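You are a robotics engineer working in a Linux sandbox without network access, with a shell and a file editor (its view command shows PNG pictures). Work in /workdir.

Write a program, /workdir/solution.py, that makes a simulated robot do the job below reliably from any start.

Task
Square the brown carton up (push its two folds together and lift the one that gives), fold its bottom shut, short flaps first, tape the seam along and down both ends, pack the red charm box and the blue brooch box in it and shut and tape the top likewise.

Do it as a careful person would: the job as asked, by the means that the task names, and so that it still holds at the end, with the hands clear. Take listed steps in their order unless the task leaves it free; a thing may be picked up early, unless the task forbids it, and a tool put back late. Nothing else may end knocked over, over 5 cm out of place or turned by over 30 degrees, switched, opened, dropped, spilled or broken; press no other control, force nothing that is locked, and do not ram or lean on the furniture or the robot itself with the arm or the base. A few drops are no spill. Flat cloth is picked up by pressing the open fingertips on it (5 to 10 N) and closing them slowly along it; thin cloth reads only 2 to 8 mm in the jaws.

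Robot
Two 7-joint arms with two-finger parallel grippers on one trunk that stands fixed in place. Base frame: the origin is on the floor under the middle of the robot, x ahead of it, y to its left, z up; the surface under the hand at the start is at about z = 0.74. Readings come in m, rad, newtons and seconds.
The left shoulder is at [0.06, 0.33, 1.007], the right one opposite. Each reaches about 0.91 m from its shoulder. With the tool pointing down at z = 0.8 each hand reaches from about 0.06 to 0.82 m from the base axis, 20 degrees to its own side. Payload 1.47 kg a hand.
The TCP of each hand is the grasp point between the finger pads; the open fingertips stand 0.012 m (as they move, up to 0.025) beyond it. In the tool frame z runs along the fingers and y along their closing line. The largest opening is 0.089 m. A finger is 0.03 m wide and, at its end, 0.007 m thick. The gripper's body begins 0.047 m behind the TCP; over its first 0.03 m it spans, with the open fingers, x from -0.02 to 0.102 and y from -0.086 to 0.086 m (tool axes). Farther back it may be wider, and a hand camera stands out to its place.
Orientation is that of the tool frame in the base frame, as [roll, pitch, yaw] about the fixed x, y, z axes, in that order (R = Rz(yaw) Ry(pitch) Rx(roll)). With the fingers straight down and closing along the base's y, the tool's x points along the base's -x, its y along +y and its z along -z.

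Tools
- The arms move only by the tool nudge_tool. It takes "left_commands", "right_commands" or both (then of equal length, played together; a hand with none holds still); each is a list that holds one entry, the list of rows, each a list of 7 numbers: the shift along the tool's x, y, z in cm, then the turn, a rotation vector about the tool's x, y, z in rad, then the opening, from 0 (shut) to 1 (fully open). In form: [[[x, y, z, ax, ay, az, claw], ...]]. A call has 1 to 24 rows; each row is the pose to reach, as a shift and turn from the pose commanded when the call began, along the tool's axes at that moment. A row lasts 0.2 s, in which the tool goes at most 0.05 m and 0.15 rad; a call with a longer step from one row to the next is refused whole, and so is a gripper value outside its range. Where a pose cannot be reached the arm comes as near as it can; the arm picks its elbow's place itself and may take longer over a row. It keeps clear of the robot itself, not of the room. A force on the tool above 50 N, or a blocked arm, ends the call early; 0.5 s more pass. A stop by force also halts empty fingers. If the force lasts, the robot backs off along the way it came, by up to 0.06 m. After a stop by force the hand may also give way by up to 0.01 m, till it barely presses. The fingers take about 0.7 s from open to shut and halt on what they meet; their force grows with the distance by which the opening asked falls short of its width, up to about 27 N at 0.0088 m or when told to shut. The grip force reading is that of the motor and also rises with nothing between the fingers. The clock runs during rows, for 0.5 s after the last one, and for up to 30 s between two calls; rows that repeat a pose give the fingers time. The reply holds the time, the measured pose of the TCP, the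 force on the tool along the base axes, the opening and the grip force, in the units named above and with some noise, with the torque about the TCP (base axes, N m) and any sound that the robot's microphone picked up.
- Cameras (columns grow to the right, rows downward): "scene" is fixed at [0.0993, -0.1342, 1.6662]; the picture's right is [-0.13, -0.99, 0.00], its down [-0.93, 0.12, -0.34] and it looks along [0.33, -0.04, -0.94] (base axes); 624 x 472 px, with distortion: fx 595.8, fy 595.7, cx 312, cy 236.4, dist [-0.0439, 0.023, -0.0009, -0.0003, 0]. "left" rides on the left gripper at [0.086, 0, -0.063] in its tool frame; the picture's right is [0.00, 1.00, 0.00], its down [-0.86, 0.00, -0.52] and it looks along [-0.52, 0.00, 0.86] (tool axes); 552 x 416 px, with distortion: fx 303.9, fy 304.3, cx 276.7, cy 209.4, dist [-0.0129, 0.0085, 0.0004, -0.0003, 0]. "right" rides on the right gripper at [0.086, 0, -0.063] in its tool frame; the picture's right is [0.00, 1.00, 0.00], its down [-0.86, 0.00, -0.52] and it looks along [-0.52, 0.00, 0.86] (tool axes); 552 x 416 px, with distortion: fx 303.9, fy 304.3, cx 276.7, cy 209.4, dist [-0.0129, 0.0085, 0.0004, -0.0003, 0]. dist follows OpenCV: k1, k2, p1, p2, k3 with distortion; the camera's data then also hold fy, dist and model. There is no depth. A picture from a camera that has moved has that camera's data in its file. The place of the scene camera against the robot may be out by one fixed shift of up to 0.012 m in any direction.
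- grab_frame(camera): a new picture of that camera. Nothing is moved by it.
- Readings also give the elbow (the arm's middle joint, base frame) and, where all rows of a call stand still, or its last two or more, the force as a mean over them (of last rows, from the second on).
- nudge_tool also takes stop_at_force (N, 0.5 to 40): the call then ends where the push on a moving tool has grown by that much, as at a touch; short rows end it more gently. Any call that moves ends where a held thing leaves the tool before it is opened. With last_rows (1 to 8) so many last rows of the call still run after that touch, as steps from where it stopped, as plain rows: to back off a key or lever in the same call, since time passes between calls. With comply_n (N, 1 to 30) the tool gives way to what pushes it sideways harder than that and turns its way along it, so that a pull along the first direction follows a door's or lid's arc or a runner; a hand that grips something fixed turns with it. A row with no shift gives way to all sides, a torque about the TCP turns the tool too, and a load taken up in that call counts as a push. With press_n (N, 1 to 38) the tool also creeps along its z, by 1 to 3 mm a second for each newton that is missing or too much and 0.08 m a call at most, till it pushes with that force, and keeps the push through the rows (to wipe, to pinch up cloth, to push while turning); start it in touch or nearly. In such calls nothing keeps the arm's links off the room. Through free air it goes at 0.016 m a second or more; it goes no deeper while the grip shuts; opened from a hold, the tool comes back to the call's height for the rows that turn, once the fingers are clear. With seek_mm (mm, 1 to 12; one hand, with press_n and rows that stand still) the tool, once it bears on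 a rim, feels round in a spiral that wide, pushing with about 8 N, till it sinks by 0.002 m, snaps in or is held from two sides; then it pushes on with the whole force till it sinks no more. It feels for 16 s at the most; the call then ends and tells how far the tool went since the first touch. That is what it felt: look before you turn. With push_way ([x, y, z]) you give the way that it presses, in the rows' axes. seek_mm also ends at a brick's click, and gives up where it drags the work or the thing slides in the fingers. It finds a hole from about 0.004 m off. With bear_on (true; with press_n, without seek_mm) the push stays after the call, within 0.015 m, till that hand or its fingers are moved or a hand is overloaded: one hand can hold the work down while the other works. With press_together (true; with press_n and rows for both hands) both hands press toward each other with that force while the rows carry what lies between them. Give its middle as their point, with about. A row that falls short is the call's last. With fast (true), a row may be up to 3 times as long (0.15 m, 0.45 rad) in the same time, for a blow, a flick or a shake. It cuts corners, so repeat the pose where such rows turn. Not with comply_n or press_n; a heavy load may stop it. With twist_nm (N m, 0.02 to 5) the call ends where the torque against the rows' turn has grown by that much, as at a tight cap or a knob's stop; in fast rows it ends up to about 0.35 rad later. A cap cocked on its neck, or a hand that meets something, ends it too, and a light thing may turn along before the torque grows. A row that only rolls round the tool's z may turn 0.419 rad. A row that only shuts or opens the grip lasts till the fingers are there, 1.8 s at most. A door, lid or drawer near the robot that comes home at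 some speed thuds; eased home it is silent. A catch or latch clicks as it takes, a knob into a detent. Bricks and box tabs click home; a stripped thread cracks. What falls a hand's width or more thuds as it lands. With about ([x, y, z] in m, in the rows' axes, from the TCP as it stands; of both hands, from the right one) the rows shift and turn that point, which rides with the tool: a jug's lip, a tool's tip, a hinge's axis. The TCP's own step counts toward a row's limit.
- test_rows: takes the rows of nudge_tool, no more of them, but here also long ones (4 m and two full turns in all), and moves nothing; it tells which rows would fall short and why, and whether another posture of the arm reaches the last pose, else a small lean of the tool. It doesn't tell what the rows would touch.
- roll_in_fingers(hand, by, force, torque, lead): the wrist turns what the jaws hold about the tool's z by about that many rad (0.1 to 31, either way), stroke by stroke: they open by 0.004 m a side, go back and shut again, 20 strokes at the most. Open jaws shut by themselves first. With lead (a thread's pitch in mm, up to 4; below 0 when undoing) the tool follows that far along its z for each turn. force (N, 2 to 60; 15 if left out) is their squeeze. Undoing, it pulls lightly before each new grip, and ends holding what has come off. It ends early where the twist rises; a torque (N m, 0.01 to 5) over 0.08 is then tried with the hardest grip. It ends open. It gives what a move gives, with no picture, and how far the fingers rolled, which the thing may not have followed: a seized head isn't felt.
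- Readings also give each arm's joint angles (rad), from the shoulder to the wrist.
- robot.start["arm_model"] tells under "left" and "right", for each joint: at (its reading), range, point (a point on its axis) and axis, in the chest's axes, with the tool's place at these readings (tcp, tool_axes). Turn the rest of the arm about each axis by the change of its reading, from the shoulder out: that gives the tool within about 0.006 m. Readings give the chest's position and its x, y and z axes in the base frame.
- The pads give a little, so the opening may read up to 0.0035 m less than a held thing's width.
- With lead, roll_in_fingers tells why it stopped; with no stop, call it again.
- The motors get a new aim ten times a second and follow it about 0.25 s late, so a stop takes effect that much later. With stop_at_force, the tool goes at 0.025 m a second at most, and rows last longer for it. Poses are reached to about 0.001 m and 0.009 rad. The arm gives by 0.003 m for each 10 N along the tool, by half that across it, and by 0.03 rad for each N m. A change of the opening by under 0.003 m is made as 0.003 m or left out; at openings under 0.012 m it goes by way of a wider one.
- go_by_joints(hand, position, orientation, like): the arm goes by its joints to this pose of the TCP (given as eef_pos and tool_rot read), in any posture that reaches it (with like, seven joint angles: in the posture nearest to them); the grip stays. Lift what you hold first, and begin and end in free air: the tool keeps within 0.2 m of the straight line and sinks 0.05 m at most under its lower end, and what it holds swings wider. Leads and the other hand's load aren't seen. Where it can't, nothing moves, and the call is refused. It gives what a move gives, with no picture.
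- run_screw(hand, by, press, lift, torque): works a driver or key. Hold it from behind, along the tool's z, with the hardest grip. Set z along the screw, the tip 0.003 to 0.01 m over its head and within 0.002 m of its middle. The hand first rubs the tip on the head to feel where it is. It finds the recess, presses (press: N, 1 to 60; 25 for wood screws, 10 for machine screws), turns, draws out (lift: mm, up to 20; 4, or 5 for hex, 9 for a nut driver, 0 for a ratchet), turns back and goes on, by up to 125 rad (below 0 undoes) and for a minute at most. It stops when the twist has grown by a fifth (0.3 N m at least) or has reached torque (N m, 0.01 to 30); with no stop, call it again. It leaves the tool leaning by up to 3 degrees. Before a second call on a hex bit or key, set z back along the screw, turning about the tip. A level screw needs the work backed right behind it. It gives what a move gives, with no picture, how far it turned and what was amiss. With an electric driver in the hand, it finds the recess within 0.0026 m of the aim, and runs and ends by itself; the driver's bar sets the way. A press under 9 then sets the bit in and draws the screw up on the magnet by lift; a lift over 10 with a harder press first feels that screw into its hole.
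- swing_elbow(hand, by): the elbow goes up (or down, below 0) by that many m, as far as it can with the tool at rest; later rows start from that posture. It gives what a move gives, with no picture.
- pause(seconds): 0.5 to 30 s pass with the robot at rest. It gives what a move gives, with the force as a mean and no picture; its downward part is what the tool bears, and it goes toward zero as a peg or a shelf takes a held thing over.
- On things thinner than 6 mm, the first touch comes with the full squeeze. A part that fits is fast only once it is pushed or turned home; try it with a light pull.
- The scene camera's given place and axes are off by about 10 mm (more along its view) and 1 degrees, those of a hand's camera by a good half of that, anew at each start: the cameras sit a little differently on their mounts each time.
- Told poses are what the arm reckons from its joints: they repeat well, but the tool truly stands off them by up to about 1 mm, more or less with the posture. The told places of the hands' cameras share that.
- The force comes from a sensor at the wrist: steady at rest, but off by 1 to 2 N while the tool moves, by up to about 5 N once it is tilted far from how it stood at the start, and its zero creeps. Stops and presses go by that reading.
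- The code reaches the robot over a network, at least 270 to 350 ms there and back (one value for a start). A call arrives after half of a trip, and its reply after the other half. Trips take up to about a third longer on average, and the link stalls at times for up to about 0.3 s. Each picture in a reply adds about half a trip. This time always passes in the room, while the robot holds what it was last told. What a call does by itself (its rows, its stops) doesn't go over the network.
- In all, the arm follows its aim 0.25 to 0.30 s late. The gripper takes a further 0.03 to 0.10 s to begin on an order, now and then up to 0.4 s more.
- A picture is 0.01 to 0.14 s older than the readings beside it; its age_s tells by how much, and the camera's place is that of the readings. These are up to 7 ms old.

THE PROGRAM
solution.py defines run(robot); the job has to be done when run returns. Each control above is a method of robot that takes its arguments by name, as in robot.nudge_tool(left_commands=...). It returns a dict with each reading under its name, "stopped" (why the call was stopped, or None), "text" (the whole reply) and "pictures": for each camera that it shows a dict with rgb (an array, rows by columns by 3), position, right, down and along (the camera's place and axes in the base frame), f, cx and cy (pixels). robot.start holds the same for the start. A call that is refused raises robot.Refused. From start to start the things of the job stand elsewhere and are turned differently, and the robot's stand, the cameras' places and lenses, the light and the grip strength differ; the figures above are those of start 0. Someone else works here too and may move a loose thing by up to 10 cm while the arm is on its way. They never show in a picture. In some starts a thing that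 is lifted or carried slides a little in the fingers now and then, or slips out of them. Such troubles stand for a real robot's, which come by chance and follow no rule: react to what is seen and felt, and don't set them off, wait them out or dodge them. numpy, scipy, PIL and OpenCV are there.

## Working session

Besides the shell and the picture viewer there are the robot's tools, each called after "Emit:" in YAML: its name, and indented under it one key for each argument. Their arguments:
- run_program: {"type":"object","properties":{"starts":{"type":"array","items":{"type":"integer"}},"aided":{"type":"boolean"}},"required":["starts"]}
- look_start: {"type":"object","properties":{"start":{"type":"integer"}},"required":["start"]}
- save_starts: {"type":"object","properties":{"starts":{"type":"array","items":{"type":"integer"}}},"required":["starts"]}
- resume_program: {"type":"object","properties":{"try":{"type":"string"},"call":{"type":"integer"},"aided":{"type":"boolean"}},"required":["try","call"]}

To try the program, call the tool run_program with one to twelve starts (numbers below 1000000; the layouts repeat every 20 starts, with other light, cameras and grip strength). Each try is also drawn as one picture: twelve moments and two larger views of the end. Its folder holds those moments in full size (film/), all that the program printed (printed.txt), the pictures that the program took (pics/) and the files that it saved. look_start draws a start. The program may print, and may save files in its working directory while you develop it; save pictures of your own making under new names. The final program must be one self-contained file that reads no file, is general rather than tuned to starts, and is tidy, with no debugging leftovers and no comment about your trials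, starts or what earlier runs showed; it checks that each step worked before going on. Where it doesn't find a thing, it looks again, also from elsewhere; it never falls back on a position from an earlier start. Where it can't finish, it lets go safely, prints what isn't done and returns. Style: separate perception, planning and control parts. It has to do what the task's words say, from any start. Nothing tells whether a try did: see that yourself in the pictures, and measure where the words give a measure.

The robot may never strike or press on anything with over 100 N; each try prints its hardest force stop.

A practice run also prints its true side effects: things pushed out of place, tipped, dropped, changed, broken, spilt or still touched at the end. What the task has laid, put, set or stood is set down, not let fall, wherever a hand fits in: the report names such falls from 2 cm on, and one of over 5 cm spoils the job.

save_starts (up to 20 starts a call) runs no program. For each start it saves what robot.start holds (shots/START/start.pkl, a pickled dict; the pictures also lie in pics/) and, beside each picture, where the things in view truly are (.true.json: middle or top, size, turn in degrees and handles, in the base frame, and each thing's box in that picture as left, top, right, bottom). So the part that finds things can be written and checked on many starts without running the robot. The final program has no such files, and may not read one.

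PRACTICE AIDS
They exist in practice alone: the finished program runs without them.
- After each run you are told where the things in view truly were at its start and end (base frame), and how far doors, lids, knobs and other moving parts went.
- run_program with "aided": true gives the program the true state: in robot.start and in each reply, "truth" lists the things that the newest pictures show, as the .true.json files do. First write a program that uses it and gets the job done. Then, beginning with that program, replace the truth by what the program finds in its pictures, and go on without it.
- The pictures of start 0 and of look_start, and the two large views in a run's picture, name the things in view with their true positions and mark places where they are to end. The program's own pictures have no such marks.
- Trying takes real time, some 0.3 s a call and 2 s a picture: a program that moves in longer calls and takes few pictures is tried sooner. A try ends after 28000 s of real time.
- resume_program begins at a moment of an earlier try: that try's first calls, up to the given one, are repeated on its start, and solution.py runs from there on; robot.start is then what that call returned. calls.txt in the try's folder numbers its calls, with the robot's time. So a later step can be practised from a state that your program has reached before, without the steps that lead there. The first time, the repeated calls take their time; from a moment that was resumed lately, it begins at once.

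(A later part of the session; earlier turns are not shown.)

```bash
cd /workdir; cp bak/solution_086.py solution.py; for s in 142 145; do echo == $s; sed -n '/^\[10\]/,/^\[13\]/p' runs/094_start$s/log.txt | grep -v "bear\| see [0-9]" | cut -c1-150; done; echo; sed -n '/^\[16\]/,$p' runs/094_start142/log.txt | cut -c1-160;  sed -n '/^\[7\]/,/^\[8\]/p' runs/094_start142/log.txt | cut -c1-160
```

```text
== 142
[10] pack the red box #406 t=743 real 1049 cpu 70
   #411 at red box cost 1.16 {'l': (-1, 30)} err 1,0,0/-0.0 
      box red 1 False s1.00 0,0,0/0.2
      box red 0 True s0.99 0,2,0/88.3
STOOD {'centre': [0.616, 0.036, 0.8], 'yaw': 165.0, 'tilt': 90} True 0,2,0/88.3
   #432 at red box cost 1.01 {'l': (1, 45)} err 2,1,0/-90.0 
      box red 0 True s0.86 2,-0,0/87.3
   #447 see red box s0.95 err -1,2,0/28.0 up [0. 0. 1.] at [0.616 0.04 ] 63
      box red 0 False s0.95 -1,2,0/28.0
UPSET #447 red side {'centre': [0.617, 0.038, 0.766], 'yaw': 125.0, 'tilt': 90}
   #452 at red box cost 0.56 {'l': (-1,)} err -1,0,0/28.5 
      box red 0 False s0.99 -0,1,0/28.5
   #462 at carton cost 0.62 {'l': (-1, 1)} err -1,2,2/-0.1 
   #463 held red box s0.11 d [ 9. -0. -1.] [-0.  -3.6  0. ] err -7,-2,2/-27.7
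   #466 nudge_tool stopped in row 10 (left hand): the force on the tool changed by as muc
[11] pack the blue box #474 t=862 real 1197 cpu 74
   #481 at blue box cost 0.95 {'l': (-1, 45)} err 0,0,0/-0.4 
      box blue 1 False s0.99 -0,0,0/-0.4
      box blue 0 True s1.00 0,1,0/-89.4
STOOD {'centre': [0.486, 0.073, 0.782], 'yaw': -91.0, 'tilt': 90} True 0,1,0/-89.4
Could not pack the blue box yet: the hands have no room at the blue box
      box blue 0 True s1.00 0,0,0/-89.5
   #502 at blue box cost 0.87 {'l': (1, 30)} err 1,0,0/-89.6 
      box blue 0 True s0.83 -1,0,0/87.3
      box blue 1 False s0.98 1,1,0/0.2
   #522 at blue box cost 0.23 {'l': (-1,)} err -0,0,0/0.5 
      box blue 1 False s0.99 -0,-0,0/0.4
   #527 nudge_tool stopped in row 8 (left hand): the held thing left the tool; the comman
Could not pack the blue box yet: stopped in row 8 (left hand): the held thing left the tool; the commanded pose is now the measured one
   #536 see blue box s0.96 err 1,1,0/-0.6 up [0. 0. 1.] at [0.482 0.084] 131
      box blue 1 False s0.96 1,1,0/-0.6
   #542 at blue box cost 0.22 {'l': (-1,)} err -0,0,0/0.2 
      box blue 1 False s0.95 -0,0,0/0.4
   #555 at carton cost 0.48 {'l': (-1, 1)} err -1,2,2/-0.1 
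   #556 held blue box s0.99 d [ 0.  0. -2.] [ 0.  -1.7 -0. ] err 1,-0,-2/-0.1
   #559 nudge_tool stopped in row 11 (left hand): the force on the tool changed by as muc
[12] fold the top's short flaps #567 t=1014 real 1389 cpu 79
   #577 at carton cost 0.78 {'l': (-1,), 'r': (1,)} err -2,2,2/0.2 
   #583 nudge_tool stopped in row 2 (left hand): the force on the tool changed by as much
[13] fold the top's long flaps #592 t=1057 real 1446 cpu 80
== 145
[10] pack the red box #402 t=722 real 993 cpu 58
   #408 at red box cost 0.70 {'l': (-1, 30)} err 1,-1,0/0.0 
   #411 see red box s0.55 err 6,-1,0/-0.5 up [0. 0. 1.] at [0.653 0.186] 167
      box red 1 False s0.55 6,-1,0/-0.5
Could not pack the red box yet: the red box has moved
   #420 see red box s1.00 err 3,-1,0/-0.5 up [0. 0. 1.] at [0.65  0.186] 167
      box red 1 False s1.00 3,-1,0/-0.5
   #426 at red box cost 0.60 {'l': (-1,)} err 1,-0,0/-0.6 
      box red 1 False s0.87 -0,-1,0/-0.3
   #439 at carton cost 0.46 {'l': (1, -1)} err 1,-0,2/0.1 
   #440 held red box s0.97 d [-1.  0.  0.] [-0.   1.1  0. ] err 0,0,1/0.5
   #443 nudge_tool stopped in row 11 (left hand): the force on the tool changed by as muc
[11] pack the blue box #454 t=814 real 1103 cpu 59
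   #460 at blue box cost 2.31 {'l': (-1, 30)} err 0,-1,0/-0.2 
      box blue 1 False s0.70 -0,-1,0/0.1
      box blue 0 True s0.94 3,-0,0/88.4
STOOD {'centre': [0.433, 0.202, 0.782], 'yaw': -31.0, 'tilt': 90} True 3,-0,0/88.4
   #476 see blue box s0.92 err 3,-0,0/87.8 up [0. 0. 1.] at [0.436 0.202] -33
      box blue 0 True s0.92 3,-0,0/87.8
UPSET #476 blue end {'centre': [0.433, 0.202, 0.782], 'yaw': -31.0, 'tilt': 90}
   #481 at blue box cost 1.65 {'l': (1, 60)} err 1,1,0/89.9 
      box blue 0 True s0.92 1,-2,0/88.2
      box blue 1 False s0.95 3,0,0/-0.7
   #502 at blue box cost 0.48 {'l': (1,)} err 2,1,0/-0.2 
      box blue 1 False s0.80 2,0,0/-0.3
   #510 go_by_joints stopped (left hand): the held thing left the tool; the commanded pose  heard: thud
Could not pack the blue box yet: the left arm did not get through: stopped (left hand): the held thing left the tool; the commanded pose is now the me
   #518 see blue box s0.95 err 2,-1,0/1.2 up [0. 0. 1.] at [0.532 0.212] 42
      box blue 1 False s0.95 2,-1,0/1.2
   #523 at blue box cost 0.27 {'l': (1,)} err 1,-1,0/0.1 
      box blue 1 False s0.84 1,-1,0/0.3
   #537 at carton cost 0.42 {'l': (1, -1)} err 1,-0,2/0.3 
   #538 held blue box s0.99 d [-1.  0. -2.] [-0.  -1.7  0. ] err 0,2,-3/0.5
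   #541 nudge_tool stopped in row 10 (left hand): the force on the tool changed by as muc
[12] fold the top's short flaps #551 t=967 real 1295 cpu 66
   #559 at carton cost 0.33 {'l': (-1,), 'r': (1,)} err 1,1,2/0.3 
[13] fold the top's long flaps #573 t=1006 real 1351 cpu 67

[16] put the tape gun back #726 t=1327 real 1845 cpu 107
   #736 held tape gun s0.57 d [ 4. -0. -6.] [-0.   0.2 -0. ] err 3,1,-4/-0.1
   #737 nudge_tool stopped in row 1 (right hand): the held thing left the tool; the comma
Could not put the tape gun back yet: stopped in row 1 (right hand): the held thing left the tool; the commanded pose is now the measured one
   #738 nudge_tool stopped in row 1 (right hand): the held thing left the tool; the comma
   #747 see 401,-124,47 sk87 90,90,90,90 s0.94 err 1,1,2/0.1 | sk87 B90,90,90,90 T90,90,90,90 @342,-75
   #747 see tape gun s0.55 err 2,1,-0/0.1 up [0.1 1.  0. ] at [ 0.503 -0.457] 26
   #752 at tape gun cost 0.28 {'r': (1, 0)} err 2,1,-0/-0.2 
   #755 see tape gun s0.28 err -1,-2,-0/0.3 up [0.1 1.  0. ] at [ 0.501 -0.46 ] 26
   #764 see 401,-124,47 sk87 90,90,90,90 s0.94 err 1,1,2/0.1 | sk87 B90,90,90,90 T90,90,90,90 @342,-75
   #764 see tape gun s0.89 err 2,3,0/1.1 up [0. 0. 1.] at [ 0.533 -0.526] -10
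   #771 at tape gun cost 2.53 {'r': ()} err 0,2,0/1.2 
   #774 see tape gun s0.54 err 0,0,0/0.9 up [0. 0. 1.] at [ 0.532 -0.529] -10
   #787 held tape gun s0.57 d [ 4.  0. -6.] [-0.   0.2 -0. ] err 3,-0,-3/-0.0
   #790 nudge_tool stopped in row 14 (right hand): the force on the tool changed by as mu
   #799 see 401,-124,47 sk87 90,90,90,90 s0.94 err 1,1,2/0.1 | sk87 B90,90,90,90 T90,90,90,90 @342,-75
   #799 see tape gun s0.84 err 1,3,0/1.2 up [0. 0. 1.] at [ 0.527 -0.541] 4
end #799 t=1449 real 1979
[7] put the tape gun back #311 t=575 real 806 cpu 48
   #319 held tape gun s0.59 d [ 3.  0. -7.] [ 0.   0.3 -0. ] err 3,0,-3/0.1
   #322 nudge_tool stopped in row 14 (right hand): the force on the tool changed by as mu
   #331 see 435,-115,-140 sk87 90,90,90,90 s0.94 err 1,1,1/0.5 | sk87 B90,90,90,90 @387,-55
   #331 see tape gun s0.85 err 1,3,0/0.9 up [0. 0. 1.] at [ 0.529 -0.547] 2
[8] turn its top up #331 t=607 real 867 cpu 48
```

View /workdir/runs/094_start142/film.png

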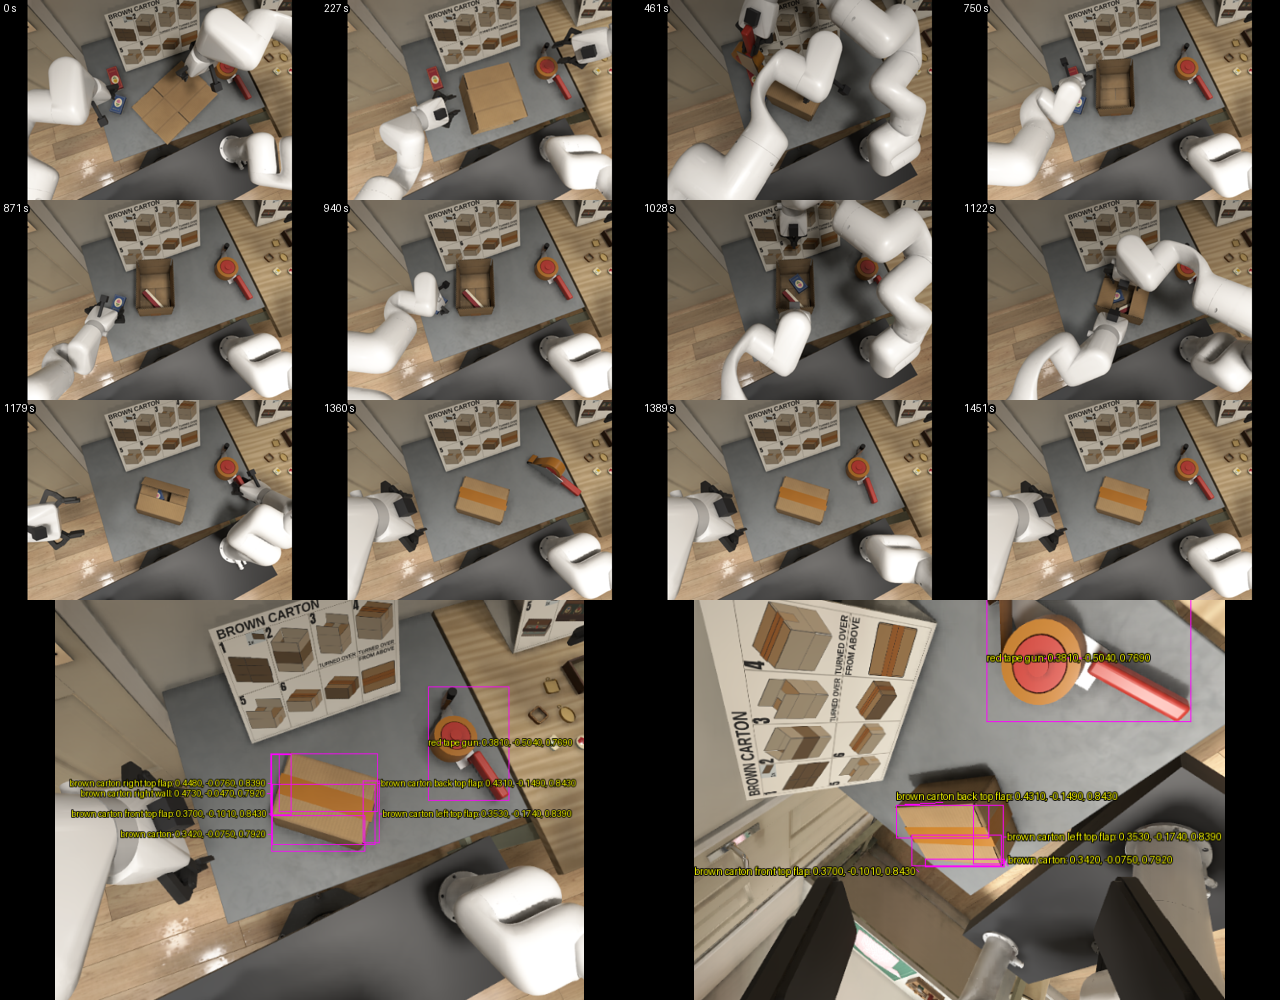

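```bash
cd /workdir && for s in 146 147 148 149; do echo == $s; sed -n '/^\[10\]/,/^\[14\]/p' runs/094_start$s/log.txt | grep  "UPSET\|STOOD\|Could\|held \|thud\| see [0-9].*T[0-9]" | cut -c1-150; done; awk 'length>120{print FILENAME": "FNR}' src/*.py; cat src/*.py > /tmp/sol.py; cat /tmp/unused.py | head -20; python3 /tmp/unused.py
```

```text
== 146
STOOD {'centre': [0.605, 0.224, 0.8], 'yaw': -34.0, 'tilt': 90} True -2,1,0/-89.4
UPSET #389 red end {'centre': [0.605, 0.224, 0.8], 'yaw': -34.0, 'tilt': 90}
   #431 held red box s1.00 d [ 0.  0. -1.] [-0.  -1.3 -0. ] err -0,0,-0/0.5
Could not pack the blue box yet: the hands have no room at the blue box
   #466 held blue box s1.00 d [-0.  0. -2.] [-0.  -1.1  0. ] err -0,1,-1/-0.5
   #498 held blue box s1.00 d [ 0.  0. -1.] [-0.  -1.7 -0. ] err -0,0,-1/0.1
   #544 see 426,-11,-10 sk87 70,70,1,3 s0.92 err -1,1,2/0.1 | sk88 B90,90,90,90 T66,66,1,1 @436,64
   #552 see 425,-14,-10 sk87 70,69,2,1 s0.77 err -1,-2,2/-0.0 | sk88 B90,90,90,90 T66,66,1,1 @436,64
   #563 see 500,-172,30 sk87 70,70,1,5 s0.90 err -0,-0,2/0.2 | sk88 B90,90,90,90 T66,66,1,0 @459,-107
   #575 see 501,-171,30 sk88 70,70,-2,-1 s0.59 err 1,1,2/0.2 | sk88 B90,90,90,90 T66,66,1,0 @459,-107
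   #589 see 500,-172,30 sk87 90,90,49,52 s0.91 err 0,-1,2/0.1 | sk88 B90,90,90,90 T89,89,52,45 @459,-106
== 147
STOOD {'centre': [0.536, 0.141, 0.8], 'yaw': 23.0, 'tilt': 90} True -1,-2,0/-88.6
UPSET #506 red side {'centre': [0.535, 0.139, 0.766], 'yaw': -176.0, 'tilt': 90}
   #530 held red box s1.00 d [-2. -0. -1.] [-0.  -1.1 -0. ] err -0,-0,-1/0.9
STOOD {'centre': [0.403, 0.084, 0.782], 'yaw': -68.0, 'tilt': 90} True -0,1,0/-88.7
UPSET #592 blue side {'centre': [0.404, 0.086, 0.767], 'yaw': 63.0, 'tilt': 90}
   #621 held blue box s0.20 d [0. 0. 1.] [ 0.   0.4 -0. ] err -0,0,1/1.1
   #671 see 477,-147,170 sk87 70,70,2,3 s0.90 err -1,0,2/-0.0 | sk88 B90,90,90,90 T64,62,1,0 @468,-223
   #680 see 477,-147,170 sk87 70,70,2,4 s0.90 err -1,0,2/-0.0 | sk88 B90,90,90,90 T64,62,1,0 @468,-223
   #688 see 473,-132,170 sk88 70,70,0,-10 s0.93 err -6,15,2/-0.1 | sk88 B90,90,90,90 T64,62,1,0 @468,-223
   #699 see 493,-191,-149 sk87 70,70,2,3 s0.84 err -0,-1,2/0.6 | sk88 B90,90,90,90 T64,62,0,0 @535,-254
   #713 see 493,-190,-149 sk87 70,70,2,3 s0.85 err -0,-1,2/0.6 | sk88 B90,90,90,90 T64,62,0,0 @535,-254
   #725 see 494,-189,-150 sk89 70,70,2,1 s0.64 err -1,-0,2/0.1 | sk88 B90,90,90,90 T64,62,0,0 @535,-254
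   #739 see 491,-190,-150 sk88 90,90,51,46 s0.86 err -3,-3,2/0.2 | sk88 B90,90,90,90 T88,89,45,52 @535,-253
== 148
STOOD {'centre': [0.632, 0.19, 0.8], 'yaw': -25.0, 'tilt': 90} True 2,0,0/89.2
UPSET #450 red side {'centre': [0.635, 0.191, 0.766], 'yaw': -32.0, 'tilt': 90}
   #467 held red box s1.00 d [-1.  0. -1.] [-0.  -0.3  0. ] err -0,-1,-2/-0.7
STOOD {'centre': [0.431, 0.217, 0.782], 'yaw': -17.0, 'tilt': 90} True 2,1,0/89.8
UPSET #517 blue side {'centre': [0.433, 0.218, 0.767], 'yaw': -6.0, 'tilt': 90}
   #550 held blue box s0.99 d [-0.  0. -1.] [-0.   0.5  0. ] err 0,-1,-0/-0.7
   #582 see 456,-28,-72 sk87 70,70,1,1 s0.93 err 0,1,2/0.3 | sk87 B90,90,90,90 T62,62,0,0 @527,-1
   #592 see 456,-27,-72 sk87 70,70,-1,1 s0.94 err 0,2,2/0.3 | sk87 B90,90,90,90 T62,62,0,0 @527,-1
   #603 see 380,-45,-128 sk88 70,70,2,1 s0.91 err 1,0,2/0.2 | sk87 B90,90,90,90 T62,62,0,0 @442,-90
   #617 see 379,-45,-128 sk87 70,69,1,-0 s0.78 err 0,1,2/-0.2 | sk87 B90,90,90,90 T62,62,0,0 @442,-90
   #632 see 380,-45,-128 sk88 90,90,51,47 s0.92 err 1,-0,2/-0.0 | sk87 B90,90,90,90 T89,89,45,52 @442,-90
== 149
STOOD {'centre': [0.483, 0.108, 0.8], 'yaw': 117.0, 'tilt': 90} True -1,0,0/-89.6
Could not pack the red box yet: the hands have no room at the red box
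   #444 held blue box s1.00 d [-1.  0. -2.] [-0.  -1.3  0. ] err 1,-0,-2/-0.1
   #505 held red box s0.97 d [-1.  0. -1.] [ 0.   0.3 -0. ] err -1,0,-1/-0.1
STOOD {'centre': [0.269, 0.13, 0.782], 'yaw': 57.0, 'tilt': 90} True -0,1,0/-88.9
UPSET #537 blue end {'centre': [0.269, 0.13, 0.782], 'yaw': 57.0, 'tilt': 90}
   #576 held blue box s0.97 d [-1.  0. -1.] [0.  1.1 0. ] err -0,-1,-1/-0.5
   #612 see 508,-147,59 sk87 70,70,1,3 s0.90 err -0,-1,2/0.2 | sk87 B90,90,90,90 T66,66,0,0 @441,-110
   #622 see 508,-147,59 sk87 70,69,-1,1 s0.87 err -1,-1,2/0.3 | sk87 B90,90,90,90 T66,66,0,0 @441,-110
   #633 see 423,-84,52 sk87 70,70,1,4 s0.92 err -0,-1,2/0.8 | sk87 B90,90,90,90 T66,66,0,0 @361,-39
   #642 see 422,-84,52 sk87 70,69,-1,3 s0.84 err -1,-1,2/1.4 | sk87 B90,90,90,90 T66,66,0,0 @361,-39
   #653 see 488,-121,36 sk88 70,69,1,4 s0.89 err 0,1,2/0.4 | sk87 B90,90,90,90 T66,66,0,0 @440,-62
   #665 see 488,-122,36 sk88 70,69,-0,1 s0.80 err 0,1,2/-0.2 | sk87 B90,90,90,90 T66,66,0,0 @440,-62
   #678 see 488,-121,36 sk88 90,90,49,50 s0.93 err 1,1,2/-0.0 | sk87 B90,90,90,90 T89,89,52,45 @440,-62
import ast,re,sys
s=open('solution.py').read(); t=ast.parse(s)
names=set()
for n in ast.walk(t):
    if isinstance(n,(ast.FunctionDef,ast.ClassDef)): names.add(n.name)
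    if isinstance(n,ast.Name) and isinstance(n.ctx,ast.Store) and n.id.isupper(): names.add(n.id)
    if isinstance(n,(ast.Import,ast.ImportFrom)):
        for a in n.names: names.add(a.asname or a.name)
    if isinstance(n,ast.Attribute) and isinstance(n.ctx,ast.Store): names.add(n.attr)
for n in sorted(names):
    if len(re.findall(r'\b'+n+r'\b',s))<2: print('unused',n)
# unused locals / args
for f in ast.walk(t):
    if isinstance(f,ast.FunctionDef):
        st={n.id for n in ast.walk(f) if isinstance(n,ast.Name) and isinstance(n.ctx,ast.Store)}|{a.arg for a in f.args.args}
        ld={n.id for n in ast.walk(f) if isinstance(n,ast.Name) and isinstance(n.ctx,ast.Load)}
        for n in st-ld-{'_','self','cls'}: print('local',f.name,n)
local likely_places score
```

```bash
cd /workdir && for s in 147 148; do echo == $s; sed -n '/UPSET.*red/,/^\[11\]/p' runs/094_start$s/log.txt | cut -c1-140; done; cat src/*.py > solution.py; python3 /tmp/unused.py; python3 -m pyflakes solution.py 2>&1 | head; python3 -c "import solution" && echo ok; sed -n 1,60p dev/faults.py
```

```text
== 147
UPSET #506 red side {'centre': [0.535, 0.139, 0.766], 'yaw': -176.0, 'tilt': 90}
   #514 at red box cost 0.37 {'l': (1,)} err 0,-1,0/10.7 
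      box red 0 False s0.94 -0,1,0/10.5
   #529 at carton cost 0.58 {'l': (-1, 1)} err -1,-0,2/-0.0 
   #530 held red box s1.00 d [-2. -0. -1.] [-0.  -1.1 -0. ] err -0,-0,-1/0.9
   #533 nudge_tool stopped in row 11 (left hand): the force on the tool changed by as muc
   #541 see 477,-146,170 sk88 2,2,3,3 s0.96 err -1,-0,2/-0.2 | sk88 B90,90,90,90 @467,-221
[11] pack the blue box #548 t=972 real 1275 cpu 56
== 148
UPSET #450 red side {'centre': [0.635, 0.191, 0.766], 'yaw': -32.0, 'tilt': 90}
   #455 at red box cost 0.40 {'l': (1,)} err -0,0,0/-4.0 
      box red 0 False s1.00 -1,-1,0/-3.9
   #466 at carton cost 0.50 {'l': (-1, -1)} err 0,1,2/0.2 
   #467 held red box s1.00 d [-1.  0. -1.] [-0.  -0.3  0. ] err -0,-1,-2/-0.7
   #470 nudge_tool stopped in row 11 (left hand): the force on the tool changed by as muc
   #477 see 455,-28,-72 sk87 2,0,2,1 s0.92 err 0,1,2/0.4 | sk87 B90,90,90,90 @526,-1
[11] pack the blue box #477 t=837 real 1131 cpu 66
local likely_places score
python3.13: No module named pyflakes
ok
# faults.py F step0 step1 seeds runs...  : dry-run with injected drops (d) / moves (m) of boxes (b) / gun (g) from saved states
import os,sys; os.environ['F']=sys.argv[1]; A=sys.argv[2:]
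exec(open('/workdir/dev/dry.py').read().split("if __name__")[0]); exec(open('/workdir/dev/harness.py').read().split('def angles_')[0])
pr=print; ims=[]; bad=[]
for r in sum([sorted(glob.glob('/workdir/runs/%s*'%a)) for a in A[3:]],[]):
  for seed in range(*map(int,A[2].split(':'))):
    f=r+'/state_%02d.pkl'%int(A[0])
    if not os.path.exists(f): continue
    S=loads_(open(f,'rb').read()); k=int(r.split('start')[1]); j=Dry(Kin(k)); j.log=[]; j.done=set(); j.r=np.random.default_rng(k+1000*seed); TRUE.clear()
    vars(j).update({a:b for a,b in S['job'].items() if a in vars(j)}); j.adopt(j.world); j.mover.blocks=lambda:ROBOT_STAND; j.mover.stand_by(); j.adopt(j.world); t0=time.time()
    def print(*a): j.log.append('<'+str(a[0]).split(': ')[-1][:50]+'>')
    try: ok=all(j.attempt(*st) for st in j.steps()[int(A[0]):int(A[1])])
    except Exception: ok=False; j.log.append(traceback.format_exc()[-500:])
    print=pr
    if ok and not os.environ.get('L'): print('ok%.0f'%(time.time()-t0),end=' ',flush=True); continue
    print('\n',k,seed,ok,'%.0fs'%(time.time()-t0),*[x[-22:] for x in j.log if x[0] in 'DR<' and x!='<>'][:5],flush=True)
    if not ok: ims.append(top(j.world,label='%d/%d'%(k,seed))); bad.append((k,seed,j.world,j.homes))
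while len(ims)%4: ims.append(ims[0]*0+255)
if ims: cv2.imwrite('/workdir/view/f_%s.png'%sys.argv[1],np.vstack([np.hstack(ims[i:i+4]) for i in range(0,len(ims),4)])[...,::-1])
open('/tmp/bad_%s.pkl'%sys.argv[1],'wb').write(dumps_(bad))
```

```bash
cd /workdir && cat src/*.py > solution.py && rm -rf __pycache__ && cp solution.py bak/solution_095.py && rm -rf bak/src_095 && cp -r src bak/src_095 && md5sum solution.py && wc -l solution.py
```

```text
d6739bef947e759ec93b3c9f57dc4389  solution.py
2852 solution.py
```

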